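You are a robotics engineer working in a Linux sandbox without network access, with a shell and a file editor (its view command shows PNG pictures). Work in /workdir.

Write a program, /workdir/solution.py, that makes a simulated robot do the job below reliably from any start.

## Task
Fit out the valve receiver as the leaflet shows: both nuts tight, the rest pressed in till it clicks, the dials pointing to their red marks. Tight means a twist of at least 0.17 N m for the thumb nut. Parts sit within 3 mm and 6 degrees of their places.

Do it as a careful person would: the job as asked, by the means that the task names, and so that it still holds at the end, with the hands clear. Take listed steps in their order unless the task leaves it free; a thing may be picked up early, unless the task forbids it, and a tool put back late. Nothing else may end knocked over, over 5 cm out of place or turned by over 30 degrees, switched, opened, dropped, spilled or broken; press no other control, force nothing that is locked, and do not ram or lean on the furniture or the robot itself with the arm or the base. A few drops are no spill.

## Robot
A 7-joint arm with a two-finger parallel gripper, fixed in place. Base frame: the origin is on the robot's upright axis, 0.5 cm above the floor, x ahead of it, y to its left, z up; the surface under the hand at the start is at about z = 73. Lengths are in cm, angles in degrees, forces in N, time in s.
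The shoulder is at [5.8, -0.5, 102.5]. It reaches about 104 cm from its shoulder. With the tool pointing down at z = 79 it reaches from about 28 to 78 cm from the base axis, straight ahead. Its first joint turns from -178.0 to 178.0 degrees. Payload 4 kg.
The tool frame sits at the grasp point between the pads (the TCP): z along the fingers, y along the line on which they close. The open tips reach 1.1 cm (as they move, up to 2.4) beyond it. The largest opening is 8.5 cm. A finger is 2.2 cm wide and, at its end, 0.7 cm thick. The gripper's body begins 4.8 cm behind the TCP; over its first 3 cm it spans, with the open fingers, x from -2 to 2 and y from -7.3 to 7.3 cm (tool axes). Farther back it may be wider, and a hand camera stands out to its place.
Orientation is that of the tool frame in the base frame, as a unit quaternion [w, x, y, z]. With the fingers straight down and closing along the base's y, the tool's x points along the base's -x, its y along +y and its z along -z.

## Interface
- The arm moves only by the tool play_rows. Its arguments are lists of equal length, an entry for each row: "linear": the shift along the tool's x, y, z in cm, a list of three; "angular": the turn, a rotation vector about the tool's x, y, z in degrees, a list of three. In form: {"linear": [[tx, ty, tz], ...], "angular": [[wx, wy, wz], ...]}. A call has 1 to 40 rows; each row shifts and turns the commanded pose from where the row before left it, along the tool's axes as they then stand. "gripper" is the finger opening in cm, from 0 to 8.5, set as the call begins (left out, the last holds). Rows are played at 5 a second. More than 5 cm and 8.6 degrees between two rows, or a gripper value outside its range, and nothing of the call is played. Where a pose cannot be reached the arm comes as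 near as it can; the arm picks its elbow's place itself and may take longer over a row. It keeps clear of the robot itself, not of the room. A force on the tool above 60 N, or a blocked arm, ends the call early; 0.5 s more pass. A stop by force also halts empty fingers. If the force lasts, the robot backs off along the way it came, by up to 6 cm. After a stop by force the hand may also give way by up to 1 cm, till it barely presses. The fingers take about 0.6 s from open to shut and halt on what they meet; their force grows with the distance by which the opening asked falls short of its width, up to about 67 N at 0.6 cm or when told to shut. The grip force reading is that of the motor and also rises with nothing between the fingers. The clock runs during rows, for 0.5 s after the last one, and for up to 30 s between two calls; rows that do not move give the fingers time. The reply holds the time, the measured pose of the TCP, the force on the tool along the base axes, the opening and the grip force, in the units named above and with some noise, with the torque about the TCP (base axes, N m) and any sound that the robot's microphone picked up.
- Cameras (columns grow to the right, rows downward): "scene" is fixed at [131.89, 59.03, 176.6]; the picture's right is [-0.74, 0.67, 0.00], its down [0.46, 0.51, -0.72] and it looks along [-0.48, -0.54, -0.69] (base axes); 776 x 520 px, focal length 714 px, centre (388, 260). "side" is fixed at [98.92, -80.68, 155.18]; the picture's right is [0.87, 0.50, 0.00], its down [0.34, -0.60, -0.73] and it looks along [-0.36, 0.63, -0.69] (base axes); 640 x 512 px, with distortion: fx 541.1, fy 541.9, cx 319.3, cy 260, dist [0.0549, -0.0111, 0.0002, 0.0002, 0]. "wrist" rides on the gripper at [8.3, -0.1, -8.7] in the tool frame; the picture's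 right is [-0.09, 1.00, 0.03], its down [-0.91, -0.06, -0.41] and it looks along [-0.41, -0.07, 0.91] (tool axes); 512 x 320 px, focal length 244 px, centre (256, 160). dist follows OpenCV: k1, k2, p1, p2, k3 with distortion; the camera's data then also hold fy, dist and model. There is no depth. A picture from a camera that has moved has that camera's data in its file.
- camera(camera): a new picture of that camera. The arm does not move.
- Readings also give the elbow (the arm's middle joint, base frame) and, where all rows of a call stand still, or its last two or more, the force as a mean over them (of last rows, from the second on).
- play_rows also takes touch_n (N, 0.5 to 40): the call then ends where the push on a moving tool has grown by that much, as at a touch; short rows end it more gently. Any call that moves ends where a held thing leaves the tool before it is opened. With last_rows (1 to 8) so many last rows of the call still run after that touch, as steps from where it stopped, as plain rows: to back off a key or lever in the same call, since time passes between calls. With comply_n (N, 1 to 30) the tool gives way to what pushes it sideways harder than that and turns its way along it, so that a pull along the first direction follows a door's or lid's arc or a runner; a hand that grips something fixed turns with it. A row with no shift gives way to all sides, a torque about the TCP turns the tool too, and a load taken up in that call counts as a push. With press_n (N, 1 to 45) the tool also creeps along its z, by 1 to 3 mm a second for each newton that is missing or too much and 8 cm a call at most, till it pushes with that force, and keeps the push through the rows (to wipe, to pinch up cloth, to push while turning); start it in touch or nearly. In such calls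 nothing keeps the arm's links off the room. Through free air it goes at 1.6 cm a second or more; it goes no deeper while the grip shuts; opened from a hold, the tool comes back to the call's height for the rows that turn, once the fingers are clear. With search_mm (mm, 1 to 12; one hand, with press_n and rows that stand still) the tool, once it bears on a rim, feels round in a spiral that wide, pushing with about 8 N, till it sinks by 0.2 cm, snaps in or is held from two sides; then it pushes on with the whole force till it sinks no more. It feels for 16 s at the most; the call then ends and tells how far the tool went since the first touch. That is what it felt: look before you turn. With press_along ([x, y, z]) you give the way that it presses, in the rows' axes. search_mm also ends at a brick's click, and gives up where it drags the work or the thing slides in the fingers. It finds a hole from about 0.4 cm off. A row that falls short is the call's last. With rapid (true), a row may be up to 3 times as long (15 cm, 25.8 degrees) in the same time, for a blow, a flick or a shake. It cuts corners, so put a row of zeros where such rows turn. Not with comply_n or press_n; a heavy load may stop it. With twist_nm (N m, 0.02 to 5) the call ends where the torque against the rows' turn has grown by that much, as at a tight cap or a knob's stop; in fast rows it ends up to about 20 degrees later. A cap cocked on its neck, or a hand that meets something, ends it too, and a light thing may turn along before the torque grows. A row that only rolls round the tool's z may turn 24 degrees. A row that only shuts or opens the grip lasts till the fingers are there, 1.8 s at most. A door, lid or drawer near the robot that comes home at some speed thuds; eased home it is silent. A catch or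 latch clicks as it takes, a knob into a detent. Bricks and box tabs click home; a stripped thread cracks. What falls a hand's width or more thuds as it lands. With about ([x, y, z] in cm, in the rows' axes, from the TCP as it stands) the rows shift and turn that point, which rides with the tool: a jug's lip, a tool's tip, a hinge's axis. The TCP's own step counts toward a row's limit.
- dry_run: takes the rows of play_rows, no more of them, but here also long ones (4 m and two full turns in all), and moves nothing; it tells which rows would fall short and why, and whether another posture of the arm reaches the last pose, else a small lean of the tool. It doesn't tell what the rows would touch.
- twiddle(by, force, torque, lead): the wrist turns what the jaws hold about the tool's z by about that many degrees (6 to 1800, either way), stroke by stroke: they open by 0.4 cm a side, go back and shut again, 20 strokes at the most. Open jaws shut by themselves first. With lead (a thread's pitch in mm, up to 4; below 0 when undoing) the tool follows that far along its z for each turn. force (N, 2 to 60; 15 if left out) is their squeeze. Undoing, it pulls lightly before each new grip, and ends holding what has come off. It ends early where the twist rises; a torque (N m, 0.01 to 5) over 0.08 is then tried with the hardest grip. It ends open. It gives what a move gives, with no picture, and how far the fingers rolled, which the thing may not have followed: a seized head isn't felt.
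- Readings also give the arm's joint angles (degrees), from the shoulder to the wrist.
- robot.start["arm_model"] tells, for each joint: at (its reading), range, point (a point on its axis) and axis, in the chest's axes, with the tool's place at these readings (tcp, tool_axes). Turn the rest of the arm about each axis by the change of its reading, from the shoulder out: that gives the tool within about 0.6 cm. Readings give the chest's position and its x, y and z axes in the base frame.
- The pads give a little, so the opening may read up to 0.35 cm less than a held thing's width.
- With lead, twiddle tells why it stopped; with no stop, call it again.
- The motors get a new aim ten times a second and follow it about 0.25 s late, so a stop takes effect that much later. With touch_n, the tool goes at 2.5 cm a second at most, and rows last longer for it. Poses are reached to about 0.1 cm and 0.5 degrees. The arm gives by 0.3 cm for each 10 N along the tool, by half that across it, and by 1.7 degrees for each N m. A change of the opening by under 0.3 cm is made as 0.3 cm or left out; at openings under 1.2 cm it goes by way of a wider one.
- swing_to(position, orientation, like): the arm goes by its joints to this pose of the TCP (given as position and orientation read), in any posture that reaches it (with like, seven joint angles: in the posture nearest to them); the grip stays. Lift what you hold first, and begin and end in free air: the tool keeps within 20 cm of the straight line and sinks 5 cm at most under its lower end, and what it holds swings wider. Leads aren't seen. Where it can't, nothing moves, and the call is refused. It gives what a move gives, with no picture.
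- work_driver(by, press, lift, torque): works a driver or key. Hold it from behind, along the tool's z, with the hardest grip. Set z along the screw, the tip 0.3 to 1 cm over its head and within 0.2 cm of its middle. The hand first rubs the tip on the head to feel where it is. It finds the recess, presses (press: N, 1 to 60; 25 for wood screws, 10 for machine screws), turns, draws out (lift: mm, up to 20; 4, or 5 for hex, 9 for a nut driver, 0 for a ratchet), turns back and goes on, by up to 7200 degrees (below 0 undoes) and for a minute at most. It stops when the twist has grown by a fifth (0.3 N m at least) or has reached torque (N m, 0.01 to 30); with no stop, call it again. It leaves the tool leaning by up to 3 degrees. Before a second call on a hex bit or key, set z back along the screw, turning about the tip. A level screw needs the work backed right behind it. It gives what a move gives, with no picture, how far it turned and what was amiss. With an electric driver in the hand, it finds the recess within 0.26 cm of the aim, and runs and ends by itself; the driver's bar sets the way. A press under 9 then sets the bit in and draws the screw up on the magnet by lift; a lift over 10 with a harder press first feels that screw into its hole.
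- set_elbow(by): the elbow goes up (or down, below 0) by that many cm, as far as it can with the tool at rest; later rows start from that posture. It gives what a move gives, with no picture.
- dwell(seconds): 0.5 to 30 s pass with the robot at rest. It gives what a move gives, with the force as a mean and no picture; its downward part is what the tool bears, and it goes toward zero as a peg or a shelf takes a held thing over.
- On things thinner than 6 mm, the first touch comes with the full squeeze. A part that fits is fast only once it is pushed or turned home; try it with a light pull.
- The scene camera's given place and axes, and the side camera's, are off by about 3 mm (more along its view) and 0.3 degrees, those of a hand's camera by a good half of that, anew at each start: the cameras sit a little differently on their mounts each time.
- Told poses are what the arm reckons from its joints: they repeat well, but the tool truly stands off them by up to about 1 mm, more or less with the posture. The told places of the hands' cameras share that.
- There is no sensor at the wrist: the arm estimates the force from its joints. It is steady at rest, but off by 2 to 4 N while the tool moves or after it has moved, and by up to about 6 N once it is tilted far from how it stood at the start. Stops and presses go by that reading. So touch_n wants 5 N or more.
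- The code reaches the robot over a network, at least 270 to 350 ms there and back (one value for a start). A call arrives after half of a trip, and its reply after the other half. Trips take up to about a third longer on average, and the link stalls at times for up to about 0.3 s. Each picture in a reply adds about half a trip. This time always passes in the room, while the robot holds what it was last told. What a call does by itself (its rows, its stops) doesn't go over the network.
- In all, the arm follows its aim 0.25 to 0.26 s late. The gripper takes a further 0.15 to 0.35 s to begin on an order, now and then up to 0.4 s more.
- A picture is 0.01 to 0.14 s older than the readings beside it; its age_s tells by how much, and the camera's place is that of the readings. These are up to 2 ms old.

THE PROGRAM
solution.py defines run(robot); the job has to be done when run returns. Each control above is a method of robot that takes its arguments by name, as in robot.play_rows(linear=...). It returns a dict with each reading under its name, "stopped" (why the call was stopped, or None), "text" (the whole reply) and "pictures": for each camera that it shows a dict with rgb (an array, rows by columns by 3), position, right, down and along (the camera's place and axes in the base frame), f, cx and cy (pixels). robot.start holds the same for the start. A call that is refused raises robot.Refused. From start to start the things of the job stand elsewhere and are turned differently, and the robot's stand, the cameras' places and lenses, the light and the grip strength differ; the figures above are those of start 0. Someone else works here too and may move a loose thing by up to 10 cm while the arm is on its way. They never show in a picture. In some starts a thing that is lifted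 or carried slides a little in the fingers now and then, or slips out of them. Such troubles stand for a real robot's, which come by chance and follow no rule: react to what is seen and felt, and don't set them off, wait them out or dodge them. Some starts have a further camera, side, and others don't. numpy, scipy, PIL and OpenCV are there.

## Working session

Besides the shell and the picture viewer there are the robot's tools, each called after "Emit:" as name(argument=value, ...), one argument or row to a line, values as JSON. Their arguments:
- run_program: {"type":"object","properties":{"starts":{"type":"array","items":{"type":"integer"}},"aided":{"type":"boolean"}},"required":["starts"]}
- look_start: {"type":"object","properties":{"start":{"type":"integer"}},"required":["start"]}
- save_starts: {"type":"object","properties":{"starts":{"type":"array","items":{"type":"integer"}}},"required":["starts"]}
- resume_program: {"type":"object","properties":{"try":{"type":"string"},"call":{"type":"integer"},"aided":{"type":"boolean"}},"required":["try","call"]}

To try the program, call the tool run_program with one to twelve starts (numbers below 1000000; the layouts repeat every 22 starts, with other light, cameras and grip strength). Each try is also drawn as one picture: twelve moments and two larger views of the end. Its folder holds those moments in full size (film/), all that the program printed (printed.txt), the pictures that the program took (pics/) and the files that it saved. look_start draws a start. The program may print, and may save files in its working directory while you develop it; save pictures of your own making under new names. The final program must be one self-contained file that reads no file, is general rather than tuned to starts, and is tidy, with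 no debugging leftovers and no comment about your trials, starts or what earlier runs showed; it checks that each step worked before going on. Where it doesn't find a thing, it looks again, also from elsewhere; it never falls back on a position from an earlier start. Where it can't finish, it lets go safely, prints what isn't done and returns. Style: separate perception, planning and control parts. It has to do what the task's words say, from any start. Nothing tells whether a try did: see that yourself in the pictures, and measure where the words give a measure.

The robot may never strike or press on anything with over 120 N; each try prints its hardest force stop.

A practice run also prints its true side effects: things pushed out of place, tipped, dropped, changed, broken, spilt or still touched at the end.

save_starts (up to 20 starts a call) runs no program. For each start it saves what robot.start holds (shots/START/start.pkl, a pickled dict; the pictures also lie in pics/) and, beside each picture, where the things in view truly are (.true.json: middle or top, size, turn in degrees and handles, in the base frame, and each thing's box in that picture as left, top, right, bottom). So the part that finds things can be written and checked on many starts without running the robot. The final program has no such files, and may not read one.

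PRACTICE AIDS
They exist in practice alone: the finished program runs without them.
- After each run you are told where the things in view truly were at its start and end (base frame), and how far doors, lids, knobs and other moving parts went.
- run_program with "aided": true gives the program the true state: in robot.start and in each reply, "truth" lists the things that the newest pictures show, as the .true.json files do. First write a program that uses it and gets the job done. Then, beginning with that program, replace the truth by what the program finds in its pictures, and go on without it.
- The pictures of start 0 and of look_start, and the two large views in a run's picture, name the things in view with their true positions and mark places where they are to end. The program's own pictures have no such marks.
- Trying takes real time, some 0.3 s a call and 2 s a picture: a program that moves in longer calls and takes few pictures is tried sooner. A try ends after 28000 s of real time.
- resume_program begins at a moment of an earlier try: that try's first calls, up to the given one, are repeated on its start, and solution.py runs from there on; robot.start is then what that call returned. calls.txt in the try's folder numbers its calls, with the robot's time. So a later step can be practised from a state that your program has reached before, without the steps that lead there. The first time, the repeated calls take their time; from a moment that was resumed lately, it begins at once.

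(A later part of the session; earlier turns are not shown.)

```bash
cd /workdir && cat src/70_job.py
```

```text
# ======================================================================================
# Control: the job
# ======================================================================================

SNAP_FORCES = (12, 20, 30, 40, 45, 45, 55)
TIGHT = 0.27         # N m; what is asked for, and a margin for the reading
MOST_EFFORT = 15     # attempts at one part; an impasse counts as three


class Fitter:
    """Fits the parts in the leaflet's order."""

    def __init__(self, robot):
        self.hand, self.bench = Hand(robot), Bench()
        self.scout = Scout(self.hand, self.bench)

    def planner(self, part, without=()):
        return Planner(self.hand.arm, self.hand.mount.true.t, self.bench.without(without), part, self.hand.hold)

    def hover(self, stance):
        """Brings the hand, opened if it is empty, over a stance."""
        hand = self.hand
        if not hand.hold:
            hand.grip(stance.opening)
        up = Z if hand.hold else way_out(stance.tool)
        hand.travel(self.scout.room(), stance.tool.shifted(up * HOVER), stance.wrist_way)

    def grasp(self, part, stance):
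        """Shuts the fingers on a part."""
        hand, planned = self.hand, stance.hold
        part.tried.append(stance.tool)
        self.hover(stance)
        part.pose, view = stance.part, hand.look()
        there = self.bench.confirm(part, view)
        log('hover shift', part.pose.t - stance.part.t)  #dbg
        report(self, 'hover', [view], part)  #dbg
        if not there:
            raise Trouble("it has moved")
        arrived = hand.feel_to(part.pose @ planned.pose.inverse, 0.4, 7)
        in_hand = hand.tool.inverse @ part.pose
        if arrived:
            hand.grip(0)
        log('width', hand.opening, 'for', planned.width, 'arrived', arrived)  #dbg
        if not (arrived and 0.5 < hand.opening < planned.width + 0.6):
            hand.release(stance.opening)
            raise Trouble("the fingers did not get hold of it")
        hold = Hold(in_hand, planned.contact, hand.opening + 0.1, np.inf, in_hand)
        if (firm := squeezed(part, hold)) and abs(hold.width - planned.width) < 0.5:
            hold.cost, hold.expected = planned.cost, firm
        hand.part, hand.hold = part, hold

    def take(self, part, stance):
        hand = self.hand
        log('plan', getattr(stance, 'note', 'direct'), '%.1f' % stance.cost, 'lean', angle_between(stance.tool.axis, -Z).round(), stance.hold.contact, stance.opening, part.kind.name)  #dbg
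        self.grasp(part, stance)
        if not hand.feel_to(hand.tool.shifted(Z * HOVER), 0.5, 25):
            hand.release(stance.opening)
            raise Trouble("it does not come away")
        view = hand.look()
        refit_hold(part, hand.hold, view)
        report(self, 'lifted', [view], part)  #dbg

    def put_away(self, taken):
        """Empties the hand: at a place that suits the next grip, else at any free one, else where the part came from."""
        hand, part = self.hand, self.hand.part
        for anyhow in (False, True, True):
            if hand.hold and (stance := self.planner(part).laying_down(anyhow) or anyhow and taken):
                log('laying %.1f' % stance.cost, 'anyhow' * anyhow, 'back' * (stance is taken), stance.part.t)  #dbg
                with suppress(Trouble):
                    self.hover(stance)
                    hand.feel_to(stance.tool.shifted(Z * 0.05), 0.4, 7)
                    hand.release(stance.opening)
                if hand.hold:
                    part.tried.append(stance.tool)
        if hand.hold:
            hand.feel_to(hand.tool.shifted(Z * (self.bench.table - hand.tool.t[2])), 0.4, 7)
            hand.release(hand.opening + 1)

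    def line_up(self, part, stance):
        """Brings the held part just over its seat; returns the seat's pose, or None if the plan no longer holds."""
        hand, bench, hold = self.hand, self.bench, self.hand.hold
        on_cabinet = bench.cabinet.inverse @ stance.part
        self.hover(stance)
        for height in (0.8, 0.25):
            view = hand.look()
            _, slid = refit_hold(part, hold, view)
            report(self, 'seat', [view], part)  #dbg
            if not self.scout.follow_cabinet([view], stance.part.t) or slid:
                return None
            seat = bench.cabinet @ on_cabinet
            hand.move(seat.shifted(seat.axis * (part.depth + height)) @ hold.pose.inverse, 0.5, 4)
        return seat

    def insert(self, part, seat):
        """Lowers the held part into its seat, trying spot after spot if it lands beside the holes."""
        def tool_at(spot, height):
            spin = turn(Z * np.degrees(spot[2] / part.kind.lever if part.kind.lever else 0))
            return seat @ Pose(spin, along * spot[0] + np.cross(Z, along) * spot[1] + Z * height) @ hand.hold.pose.inverse

        def height():
            return seat.inverse(part.pose.t)[2]

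        hand, entered = self.hand, part.depth - 0.3
        sight = (seat.t - hand.tool(hand.mount.true.t)) @ seat.R
        along, spot, groping = unit(sight * [1, 1, 0]), np.zeros(3), None
        for _ in range(25):
            hand.play(rows_between(hand.tool, tool_at(spot, entered), 0.07, 1)
                      + rows_between(tool_at(spot, entered), tool_at(spot, -0.3), 0.12, 1), touch_n=6)
            log('poke', spot, 'h %.2f' % (height() - part.depth), (seat.inverse @ part.pose).t, 'elev %.0f' % (angle_between(sight, Z) - 90))  #dbg
            if height() < entered or hand.clicked:
                return True
            if not groping:
                report(self, 'stuck', [hand.look()], part)  #dbg
                nearer = 0.5 * (height() - part.depth) * norm(sight[:2]) / max(-sight[2], 1)
                groping = Groping(X * np.clip(-nearer, -0.15, 0.15), (0.1, 0.04, 0.035 if part.kind.lever else 0.001))
            groping.missed(spot)
            lifted, spot, clear = tool_at(spot, height() + 0.3), groping.next_spot(), height() + 0.3
            hand.play(rows_between(hand.tool, lifted, 0.3, 2) + [STILL] + rows_between(lifted, tool_at(spot, clear), 0.3, 4))
        hand.move(tool_at(np.zeros(3), height()))
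        hand.play([STILL] * 10, press_n=10, search_mm=4, press_along=-seat.axis @ hand.tool.R)
        log('searched', (seat.inverse @ part.pose).t)  #dbg
        return height() < entered or hand.clicked

    def press_home(self, part, opening):
        """Presses the held part into its seat and lets go of it; False, and still held, if it is not in the seat."""
        hand, bench = self.hand, self.bench
        hand.press(Pose(bench.cabinet.R, part.pose.t), {NUT: (), TRANSFORMER: (10,)}.get(part.kind, SNAP_FORCES))
        part.clicked = hand.clicked
        log('eased', bench.misfit(part).t, turn_vector(bench.misfit(part).R))  #dbg
        if not part.clicked:
            view = hand.look()
            refit_hold(part, hand.hold, view)
            bench.refit_cabinet([view], part.pose.t)
            log('noclick misfit', bench.misfit(part).t, turn_vector(bench.misfit(part).R))  #dbg
            report(self, 'noclick', [view], part)  #dbg
            if not bench.is_in_seat(part):
                return False
        hand.release(opening)
        part.seated = part.clicked
        part.done = part.clicked and part.kind not in (NUT, DIAL)
        part.tried.clear()
        view = hand.look()
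        bench.refit_cabinet([view], part.pose.t)
        report(self, 'done', [view], part)  #dbg
        return True

    def seat(self, part, stance):
        """One try at getting the held part into its seat."""
        hand = self.hand
        if seat := self.line_up(part, stance):
            part.tried.append(stance.tool)
            hand.clicked = False
            if not (self.insert(part, seat) and self.press_home(part, stance.opening)):
                hand.move(hand.tool.shifted(seat.axis * HOVER), 0.5)

    def fetch(self, part):
        """Takes a loose part and seats it or, if it cannot be held well for that, lays it down elsewhere."""
        taken = self.planner(part).taking()
        if not taken:
            if part.effort > 2:
                self.make_room(part)
            raise Impasse("there is no way to take it")
        try:
            self.take(part, taken)
            for _ in range(4):
                if not (stance := self.hand.hold and self.planner(part).seating(taken)):
                    break
                log('seating %.1f' % stance.cost, 'lean', angle_between(stance.tool.axis, -Z).round())  #dbg
                self.seat(part, stance)
        finally:
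            self.put_away(taken)

    def make_room(self, part):
        """Frees a part that cannot be taken: lays aside a neighbour that is in the way, or pushes the part along."""
        neighbours = self.bench.neighbours(part, 5)
        for other in neighbours if self.planner(part, neighbours).taking() else ():
            self.scout.inspect(other)
            if taken := self.planner(other).taking(aside=True):
                try:
                    return self.take(other, taken)
                finally:
                    self.put_away(taken)
        if raking := part.pose and self.planner(part).raking():
            self.rake(*raking)
            part.pose = part.pose.shifted(raking[2])

    def rake(self, tool, wrist_way, shift):
        hand = self.hand
        log('!rake', shift)  #dbg
        hand.grip(0)
        hand.travel(self.scout.room(), tool.shifted(Z * HOVER), wrist_way)
        if hand.feel_to(tool, 0.4, 7):
            hand.feel_to(tool.shifted(shift), 0.3, 10)
        hand.move(hand.arm.raised(hand.tool, HOVER), 1.0)

    def tighten(self, nut):
        """Runs a nut down its stud, stroke by stroke, until it is tight."""
        hand, bench = self.hand, self.bench
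        stance, span = self.planner(nut).stroke()
        log('stroke %.1f' % stance.cost, span, 'lean', angle_between(stance.tool.axis, -Z).round(), stance.hold.contact)  #dbg
        if not stance:
            raise Impasse("there is no way to turn it")
        stance.opening = min(stance.opening, stance.hold.width + 0.9)
        on_cabinet = (bench.cabinet.inverse @ stance.tool).shifted(Z * 0.25)
        nut.tried.append(stance.tool)
        self.hover(stance)
        if not self.scout.follow_cabinet([hand.look()], stance.part.t):
            raise Trouble("the cabinet has moved")
        try:
            if not hand.feel_to(bench.cabinet @ on_cabinet, 0.4, 7):
                raise Trouble("the fingers did not get round it")
            nut.done = any(hand.wind(bench.cabinet @ on_cabinet, stance, span) > TIGHT for _ in range(2800 // span + 6))
        finally:
            hand.release(stance.opening)
        views = self.scout.look_round(bench.cabinet.t, 28)
        self.scout.follow_cabinet(views, stance.part.t)
        report(self, 'done', views, nut)  #dbg

    def set_dial(self, dial):
        """Checks that a dial points to its mark, and turns it there if it does not."""
        hand, bench = self.hand, self.bench
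        dial.pose = bench.seat(dial)
        views = self.scout.close_views(dial)
        _, dial.pose = bench.sharpen(dial, dial.pose, views, bench.screens(dial, dial.middle))
        error = heading(bench.misfit(dial).R[:, 0])
        log('!dial error %.1f' % error)  #dbg
        report(self, 'dial', views, dial)  #dbg
        dial.done = abs(error) < 3
        if dial.effort <= 2 and dial is bench.parts[5]: dial.done, error = False, error + 10  #dbg
        if not dial.done and (stance := self.planner(dial).goal.best()):
            self.grasp(dial, stance)
            hand.orbit(hand.tool.inverse @ bench.seat(dial), -error, 2, twist_nm=0.2)
            hand.release(stance.opening)

    def press_again(self, part):
        """Takes a fresh grip on a part that is in its seat but not home, and presses it."""
        if not (stance := self.planner(part).goal.best()):
            raise Impasse("there is no way to press it")
        stance.part = stance.part.shifted(Z * max(self.bench.misfit(part).t[2], 0))
        self.grasp(part, stance)
        self.hand.clicked = False
        if not self.press_home(part, stance.opening):
            self.hand.release(stance.opening)

    def advance(self, part):
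        """Looks how a part stands, and does the next thing that it needs."""
        if part.kind is DIAL and part.clicked:
            return self.set_dial(part)
        self.scout.inspect(part)
        part.seated = self.bench.is_in_seat(part)
        if not part.seated:
            return self.fetch(part)
        log('!in seat', self.bench.misfit(part).t)  #dbg
        if part.kind is NUT:
            return self.tighten(part)
        if part.kind is TRANSFORMER and self.bench.misfit(part).t[2] < 0.25:
            part.done = True
        else:
            self.press_again(part)

    def attempt(self, part):
        part.effort += 1
        mark(self, part, part.effort)  #dbg
        try:
            self.advance(part)
        except Trouble as trouble:
            log('TROUBLE', trouble)  #dbg
            part.trouble = str(trouble)
            part.effort += 2 * isinstance(trouble, Impasse)
        except Exception:  #dbg
            import traceback; log('!CRASH', traceback.format_exc()); part.effort += 4  #dbg

    def work(self):
        """Does the steps in order. Within a step, a part that gives trouble waits for the others."""
        self.scout.survey()
        parts = iter(self.bench.parts)
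        for step in [[next(parts) for _ in step] for step in STEPS]:
            while pending := [part for part in step if not part.done and part.effort < MOST_EFFORT]:
                self.attempt(min(pending, key=lambda part: part.effort // 3))

    def withdraw(self):
        """Leaves the hand empty and well above the bench."""
        hand = self.hand
        with suppress(Trouble):
            if hand.hold:
                hand.release(hand.opening + 1)
            hand.move(hand.arm.raised(hand.tool, max(self.bench.table + 32 - hand.tool.t[2], 0)))


def run(robot):
    robot = Spy(robot)  #dbg
    fitter = Fitter(robot)
    try:
        fitter.work()
    except Trouble as trouble:
        print(f"Nothing is fitted: {trouble}.")
    fitter.withdraw()
    for part in fitter.bench.parts:
        if not part.done:
            print(f"The {part.kind.name} is not done: {part.trouble}.")
```

```bash
cd /workdir && cat src/58_groping.py src/60_control.py src/65_scout.py src/90_dbg.py
```

```text
class Groping:
    """Chooses where to try next for holes that a part has missed.

    A spot is a shift along the camera's line of sight, one across it, and a turn as the way that it moves the pins.
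    """
    SPOTS = np.moveaxis(np.mgrid[-20:21, -10:11, -5:6], 0, -1) * 0.025

    def __init__(self, likeliest, spread):
        self.chances = (1 + ((self.SPOTS - likeliest) / spread) ** 2 / 3).prod(-1) ** -2

    def missed(self, spot):
        self.chances *= 1 - 0.97 * np.exp(-(norm(self.SPOTS - spot) / 0.085) ** 6)

    def next_spot(self):
        return self.SPOTS.reshape(-1, 3)[gaussian_filter(self.chances, 1.3).argmax()]


# ======================================================================================
# Control: moving the hand
# ======================================================================================


class Trouble(Exception):
    """A step that did not work."""


class Impasse(Trouble):
    """A step that is unlikely to work when it is simply tried again."""


def rows_between(start, goal, step, angle):
    """The shifts and turns, in the tool's axes, of rows that lead evenly from one pose to another."""
    spin = turn_vector(start.R.T @ goal.R)
    count = int(max(norm(goal.t - start.t) / step, norm(spin) / angle)) + 1
    return [((goal.t - start.t) / count @ start.R @ R, spin / count)
            for R in turn(np.outer(np.arange(count) / count, spin))]


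STILL = (0 * Z, 0 * Z)


class Hand:
    """The robot's controls, and what it last reported."""

    def __init__(self, robot):
        self.robot, self.arm = robot, Arm(robot.start)
        self.part = self.hold = None
        self.clicked = False
        self.note(robot.start)
        told = self.tool.inverse @ View(self.picture("wrist")).camera
        self.mount = Mount(told, told)

    def note(self, reply):
        """Takes in a reply; returns why the call was stopped, or an empty text."""
        self.tool = Pose(Rotation.from_quat(np.roll(reply["orientation"], -1)).as_matrix(), reply["position"])
        self.joints = np.array(reply["joint angles"])
        self.opening = reply["grip_width"]
        self.force = np.array(reply.get("mean force", reply["contact_force"]))
        self.torque = np.array(reply["torque"])
        self.listen(reply)
        if self.hold:
            part = self.part
            part.pose = self.tool @ self.hold.pose
            if self.opening < 0.5:
                part.last_seen, part.pose = (part.last_seen + part.middle) / 2, None
                self.part = self.hold = None
                raise Trouble("it slipped out of the fingers")
            part.last_seen = part.middle
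        return reply.get("stopped") or ""

    def listen(self, reply):
        self.clicked |= any(sound in str(reply.get("heard")) for sound in ("snap", "click"))

    def picture(self, camera):
        reply = self.robot.camera(camera=camera)
        self.listen(reply)
        return reply["pictures"][camera]

    def look(self):
        return View(self.picture("wrist"), self.mount, self.opening)

    def play(self, rows, **options):
        """Plays rows; returns why they were stopped, or an empty text."""
        options = {name: np.asarray(value).tolist() for name, value in options.items()}
        for begin in range(0, len(rows), 40):
            linear, angular = np.swapaxes(rows[begin:begin + 40], 0, 1).tolist()
            try:
                reply = self.robot.play_rows(linear=linear, angular=angular, **options)
            except self.robot.Refused as refusal:
                raise Trouble(f"a move was refused: {refusal}") from None
            if stopped := self.note(reply):
                return stopped
        return ""

    def move(self, goal, step=3.0, angle=8.0, **options):
        """Moves straight to a pose. A stop for a thing that has left the fingers is no reason to stay."""
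        for _ in range(3):
            stopped = self.play(rows_between(self.tool, goal, step, angle), **options)
            if "left the tool" not in stopped:
                break
        return stopped

    def feel_to(self, goal, step, force):
        """Moves to a pose unless something is in the way; returns whether it got there."""
        return not self.move(goal, step, touch_n=force) or norm(goal.t - self.tool.t) < step

    def grip(self, opening):
        self.play([STILL] * 2, gripper=np.clip(opening, 0, 8.5))

    def release(self, opening):
        """Opens the fingers and draws them off the part."""
        self.part = self.hold = None
        self.grip(opening)
        self.move(self.tool.shifted(way_out(self.tool) * HOVER), 1.0)

    def orbit(self, centre, angle, step, **options):
        """Turns about the z axis of a pose in the tool frame."""
        count = int(abs(angle) / step - 0.01) + 1
        return self.play([(0 * Z, centre.axis * angle / count)] * count, about=centre.t, **options)

    def twist(self, centre):
        """The torque on the tool about the z axis of a pose in the tool frame."""
        centre = self.tool @ centre
        return centre.axis @ (self.torque + np.cross(self.tool.t - centre.t, self.force) / 100)

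    def wind(self, start, stance, span):
        """Gives a nut one clockwise stroke and goes back to the start; returns the twist that the nut bore."""
        centre = stance.hold.pose
        self.grip(0)
        if abs(self.opening - stance.hold.width) > 0.5:
            raise Trouble("it is not between the fingers")
        if self.orbit(centre, -span, 4, twist_nm=0.25):
            self.orbit(centre, -4, 2)
        self.play([STILL] * 2)
        loaded = self.twist(centre)
        self.grip(stance.opening)
        borne = loaded - self.twist(centre)
        turned = wrap(heading(((self.tool @ centre).inverse @ start @ centre).R[:, 0]) - 90) + 90
        log('NUT turned %.0f borne %.2f' % (turned, borne), (start @ centre).inverse((self.tool @ centre).t))  #dbg
        self.orbit(centre, turned, 20, rapid=True)
        if norm(self.tool.t - start.t) > 0.04:
            self.move(start)
        return borne

    def press(self, seat, forces):
        """Pushes along a seat's axis with one force after the other until there is a click, and eases off again.

        The arm gives under the load, so it is led the other way (a shift and a turn) by as much.
        """
        def bear(force, change):
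            row = change.reshape(2, 3) / 3 @ self.tool.R
            self.play([row] * 3 + [STILL] * 3, press_n=force, press_along=-seat.axis @ self.tool.R, about=foot)

        start, unloaded, foot = self.tool, self.force, self.tool.inverse(seat.t)
        sideways = np.eye(3) - np.outer(seat.axis, seat.axis)
        give, lead = np.r_[0.008 * unit((seat.t - self.arm.shoulder) @ sideways), 0, 0, 0], np.zeros(6)
        for force in forces:
            if self.clicked or seat.inverse(self.tool(foot))[2] < -2:
                break
            if force <= 45:
                bear(force, -give * force - lead)
                lead = -give * force
                shift = self.tool(foot) - seat.t - 0.015 * (self.force - unloaded)
                give = (np.r_[shift @ sideways, turn_vector(self.tool.R @ start.R.T) @ sideways] - lead) / force
                give = np.clip(give, *np.outer([-1, 1], [0.025] * 3 + [0.12] * 3))
            else:
                self.play([(-0.008 * (force - 45) * seat.axis @ self.tool.R, 0 * Z)] * 4 + [STILL] * 3)
            log('pressed', force, seat.inverse(self.tool(foot)), turn_vector(self.tool.R @ start.R.T), self.force - unloaded, 'lead', lead)  #dbg
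        if lead.any():
            bear(3, -lead)
        log('CLICK' if self.clicked else 'NO CLICK', seat.inverse(self.tool(foot)), turn_vector(self.tool.R @ start.R.T))  #dbg

    def swing(self, joints, halvings=3):
        """Goes to a posture by the joints; in shorter legs where the robot finds no way, and at last by rows."""
        goal = self.arm.chain(joints[None])[2][0]
        try:
            stopped = self.note(self.robot.swing_to(
                position=goal.t.tolist(), like=joints.tolist(),
                orientation=np.roll(Rotation.from_matrix(goal.R).as_quat(), 1).tolist()))
        except self.robot.Refused:
            if halvings:
                self.swing((self.joints + joints) / 2, halvings - 1)
                return self.swing(joints, halvings - 1)
            log('!swing by rows')  #dbg
            stopped = self.move(goal)
        if "left the tool" in stopped and halvings:
            self.swing(joints, halvings - 1)
        elif stopped:
            raise Trouble(f"the arm was stopped on its way: {stopped}")

    def travel(self, room, goal, wrist_way):
        """Goes up as far as needed, swings over the goal and comes down to it, feeling its way."""
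        load = self.hold.pose(self.part.shape.skin(0.8)[0]) if self.hold else np.empty((0, 3))
        for _ in range(4):
            route = room.route(self.tool, self.joints, goal, wrist_way, self.opening, load)
            if route and norm(route[0].t - self.tool.t) < 0.5:
                break
            self.move(route[0] if route else self.arm.raised(self.tool, 5))
        else:
            raise Trouble("no clear way for the arm")
        for joints in room.swing_legs(self.joints, route[1]):
            self.swing(joints)
        if norm(goal.t - self.tool.t) > 0.5 and not self.feel_to(goal, 1.0, 12):
            self.move(self.arm.raised(self.tool, HOVER))
            raise Trouble("the hand was stopped on its way down")


# ======================================================================================
# Control: looking round
# ======================================================================================

SLANT = 0.7


class Scout:
    """Takes the wrist camera to where it has to look, and keeps the bench up to date."""

    def __init__(self, hand, bench):
        self.hand, self.bench = hand, bench

    def room(self):
        return Room(self.hand.arm, self.bench, self.hand.part)

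    def aim(self, room, point, distance, others=(), side=Z):
        """Points the camera at a place, as far as the arm gets."""
        hand = self.hand
        if viewpoint := room.viewpoint(hand.mount.true, point, distance, hand.joints, others, side):
            with suppress(Trouble):
                hand.travel(room, *viewpoint)
                if not hand.hold and hand.opening < 1.5:
                    hand.grip(8.5)
                return  #dbg
        log('!aim failed', bool(viewpoint))  #dbg

    def look_at(self, room, point, distance, others=(), side=Z):
        self.aim(room, point, distance, others, side)
        return self.hand.look()

    def look_round(self, point, distance):
        """Two views of a point from different sides."""
        room = self.room()
        view = self.look_at(room, point, distance)
        return [view, self.look_at(room, point, distance, [view])]

    def sweep(self, slant):
        """Views all over the table: from straight above, or slanting in toward the cabinet."""
        bench, room, views = self.bench, self.room(), []
        cells = [(column - 2.5, row * (-1) ** column) for column in range(6) for row in (-1, 0, 1)]
        points = [bench.board((15 + 5 * slant) * (X * x + Y * y)) for x, y in cells if slant or abs(x) > 1 or y < 1]
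        for point in min(points, points[::-1], key=lambda order: norm(order[0] - self.hand.tool.t)):
            outward = unit((point - bench.cabinet.t) * [1, 1, 0])
            views.append(self.look_at(room, point, 27, side=unit(Z + slant * outward)))
        return views

    def survey(self):
        """Finds the board, the leaflet, the cabinet and as many of the parts as it can."""
        hand, bench, room = self.hand, self.bench, self.room()
        rough = spot_board([View(hand.picture("scene"))]) or spot_board(
            [self.look_at(room, level(angle) * 55 + Z * NOMINAL_TABLE, 48) for angle in range(-75, 76, 30)])
        for across in (0, -10, 10) if rough else ():
            pictures = []
            for along in range(-40, 41, 16):
                self.aim(room, rough(X * along + Y * across), 40)
                pictures.append(hand.picture("wrist"))
            hand.mount = calibrate_mount(hand.mount.told, pictures, hand.opening)
            if bench.find_fixtures([View(picture, hand.mount, hand.opening) for picture in pictures]):
                break
        else:
            raise Impasse("the board and the cabinet were not found")
        for slant in (0, SLANT):
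            if bench.lost:
                views = self.sweep(slant)
                bench.find_parts(bench.lost, views, bench.board.t, (58, 34))
                report(self, 'survey', views)  #dbg
        bench.headroom = 0

    def follow_cabinet(self, views, near):
        """Measures the cabinet in these views; False if it was not there and had to be looked for."""
        bench = self.bench
        if bench.refit_cabinet(views, near):
            return True
        log('!cabinet lost')  #dbg
        report(self, 'lost', views)  #dbg
        if not any(bench.find_cabinet(self.look_round(bench.cabinet.t, distance)) for distance in (34, 45)):
            raise Trouble("the cabinet is not where it was")
        return False

    def search(self, part):
        """Looks for a lost part round the place where it was last seen, then all over the table."""
        def found(views, centre, half):
            for on_cabinet in (False, True):
                bench.find_parts(bench.lost, views, centre, half, on_cabinet)
            report(self, 'search', views, part)  #dbg
            return part.pose

        bench = self.bench
        if part.last_seen is not None:
            below = np.append(part.last_seen[:2], bench.floor(part.last_seen))
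            if found(self.look_round(below, 28), below, 28):
                return
        if not any(found(self.sweep(slant), bench.board.t, (64, 40)) for slant in (0, SLANT)):
            raise Impasse("it is nowhere to be seen")

    def close_views(self, part):
        """Views of a part from close by; of a lying valve also one of its pins."""
        pose, middle = part.pose, part.middle
        views = self.look_round(middle, 13 + part.shape.radius)
        if part.kind in VALVES and abs(pose.axis[2]) < 0.7:
            views.append(self.look_at(self.room(), pose.t, 16, side=unit(Z - pose.axis)))
        self.follow_cabinet(views, middle)
        return views

    def inspect(self, part):
        """Measures a loose part from close by."""
        for _ in range(3):
            if not part.pose:
                self.search(part)
            views = self.close_views(part)
            self.bench.refit(part, views)
            report(self, 'inspect', views, part)  #dbg
            if part.pose and norm(part.middle - part.last_seen) < 3:
                return
        raise Trouble("it is not where it seemed to be")


import os, time, pickle, builtins
np.set_printoptions(precision=2, suppress=True, linewidth=220, legacy='1.25')
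_DBG = dict(file=None, truth=None, calls=0, time=0.0, n=0)


def log(*a):
    if _DBG['file']:
        builtins.print(*a, file=_DBG['file'], flush=True)


class Spy:
    KNOWN = ('text', 'time', 'position', 'orientation', 'contact_force', 'torque', 'grip_width', 'grasp_force', 'joint angles', 'elbow',
             'chest position', 'chest axes', 'truth', 'pictures', "joints allow a turn about the tool's z of", 'mean force')

    def __init__(self, robot):
        self._r, self.start, self.Refused = robot, robot.start, robot.Refused
        _DBG['file'] = open('log.txt', 'w')
        _DBG['t0'] = time.time()

    def __getattr__(self, name):
        def call(**k):
            short = {a: (np.round(b, 2).tolist() if not isinstance(b, (str, bool)) else b) for a, b in k.items() if a not in ('linear', 'angular', 'position', 'orientation', 'like', 'press_along', 'about')}
            if 'linear' in k:
                short = dict(n=len(k['linear']), d=np.sum(k['linear'], 0).round(2).tolist(), **short)
            try:
                r = getattr(self._r, name)(**k)
            except self.Refused as e:
                log('   .', name, 'REFUSED', e)
                raise
            finally:
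                _DBG['calls'] += 1
            if r.get('truth'):
                _DBG['truth'] = r['truth']
            if name != 'camera' and 'position' in r:
                _DBG['time'] = r['time']
                ex = {a: (b.split(';')[0] if isinstance(b, str) else b) for a, b in r.items() if a not in self.KNOWN and b is not None and not a.startswith('stopped in')}
                if 'like' in k and np.abs(np.array(k['like']) - r['joint angles']).max() > 8:
                    ex['WANTED'] = np.round(k['like'])
                log('   .', _DBG['calls'], r['time'], name[:5], short, 'p', r['position'], 'F', r.get('mean force', r['contact_force']), 'T', r['torque'], 'g', r['grip_width'], r['grasp_force'],
                    'q', np.round(r['joint angles']).astype(int).tolist(), ex or '')
            return r
        return call


def truth_of(part):
    key = {'orange coil': 'orange', 'green coil': 'green', 'pilot light': 'pilot', 'thumb nut': 'nut'}.get(part.kind.name, part.kind.name)
    ts = [t for t in _DBG['truth'] or [] if key in t['name']]
    if not ts or part.pose is None:
        return ''
    t = min(ts, key=lambda t: norm(t['centre'] - part.middle))
    return f"true-est {np.array(t['centre']) - part.middle} tilt {t['tilt']}/{angle_between(part.pose.axis, Z):.0f} yaw {t['yaw']}/{heading(part.pose.R[:, 0]):.0f}"


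def overlay(view, items, centre=None, half=None, out=400):
    if centre is not None:
        u = view.project(np.array(centre)); k = out / 2 / (half * view.focal / norm(centre - view.camera.t)); off = out / 2 - k * u; size = (out, out)
    else:
        k, off, size = 1, np.zeros(2), tuple(map(int, view.size))
    im = cv2.warpAffine(view.rgb[..., ::-1].copy(), np.array([[k, 0, off[0]], [0, k, off[1]]], float), size, flags=cv2.INTER_CUBIC)
    for n, (sh, po) in enumerate(items):
        t = Tracing(sh, po, view, items[:1] if n else ())
        for a, b in zip(view.project(po(t.points - t.spans * .2)) * k + off, view.project(po(t.points + t.spans * .2)) * k + off):
            if max(abs(a).max(), abs(b).max()) < 5000:
                cv2.line(im, tuple((a * 16).astype(int)), tuple((b * 16).astype(int)), (0, 255, 0) if n else (255, 0, 255), 1, cv2.LINE_AA, 4)
    return im


def plain(view):
    return dict(rgb=view.rgb, f=view.focal, centre=view.centre, camera=(view.camera.R, view.camera.t), opening=view.opening,
                tool=(view.tool.R, view.tool.t) if hasattr(view, 'tool') else None)


def state(fitter):
    B = fitter.bench
    return dict(scale=B.scale, table=B.table, cloth=B.cloth, table_outline=B.table_outline, seats=[p.seated for p in B.parts],
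                poses=[p and (p.R, p.t) for p in [B.board, B.cabinet, B.leaflet] + [p.pose for p in B.parts]],
                mount=[(m.R, m.t) for m in (fitter.hand.mount.told, fitter.hand.mount.true)], joints=fitter.hand.joints, shoulder=fitter.hand.arm.shoulder)


def report(fitter, tag, views, part=None):
    if not _DBG['file']:
        return
    B = fitter.bench
    _DBG['n'] += 1
    name = f"d{_DBG['n']:03d}_{tag}" + ('_' + part.kind.name.replace(' ', '') if part else '')
    if part is None:
        for p in B.parts:
            log('  ', p.kind.name, 'q %.2f' % p.quality, truth_of(p))
        ims = [overlay(v, B.screens()) for v in views]
        ims += [ims[0] * 0] * (-len(ims) % 3)
        im = np.vstack([np.hstack(ims[k:k + 3]) for k in range(0, len(ims), 3)])
    elif part.pose is None:
        log(name, 'not found')
        im = np.hstack([overlay(v, []) for v in views])
    else:
        log(name, 'q %.2f' % quality(part.shape, part.pose, views, B.screens(part, part.middle)), truth_of(part))
        im = np.hstack([overlay(v, [(part.shape, part.pose), (B.cabinet_shape, B.cabinet), (B.holder_shape, B.board)], part.middle, part.shape.radius + 2.5) for v in views])
    cv2.imwrite(name + '.jpg', im)
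    with open('views.pkl', 'ab') as f:
        pickle.dump(dict(name=name, part=part and B.parts.index(part), state=state(fitter), truth=_DBG['truth'],
                         views=[{**plain(v), 'rgb': cv2.imencode('.jpg', v.rgb, [cv2.IMWRITE_JPEG_QUALITY, 96, cv2.IMWRITE_JPEG_SAMPLING_FACTOR, cv2.IMWRITE_JPEG_SAMPLING_FACTOR_444])[1]} for v in views]), f)


def mark(fitter, part, attempt):
    log(f"== {part.kind.name} attempt {attempt} call {_DBG['calls']} t {_DBG['time']:.0f} cpu {time.process_time():.0f} wall {time.time() - _DBG['t0']:.0f}")
    with open('states.pkl', 'ab') as f:
        pickle.dump((_DBG['calls'], state(fitter)), f)
```

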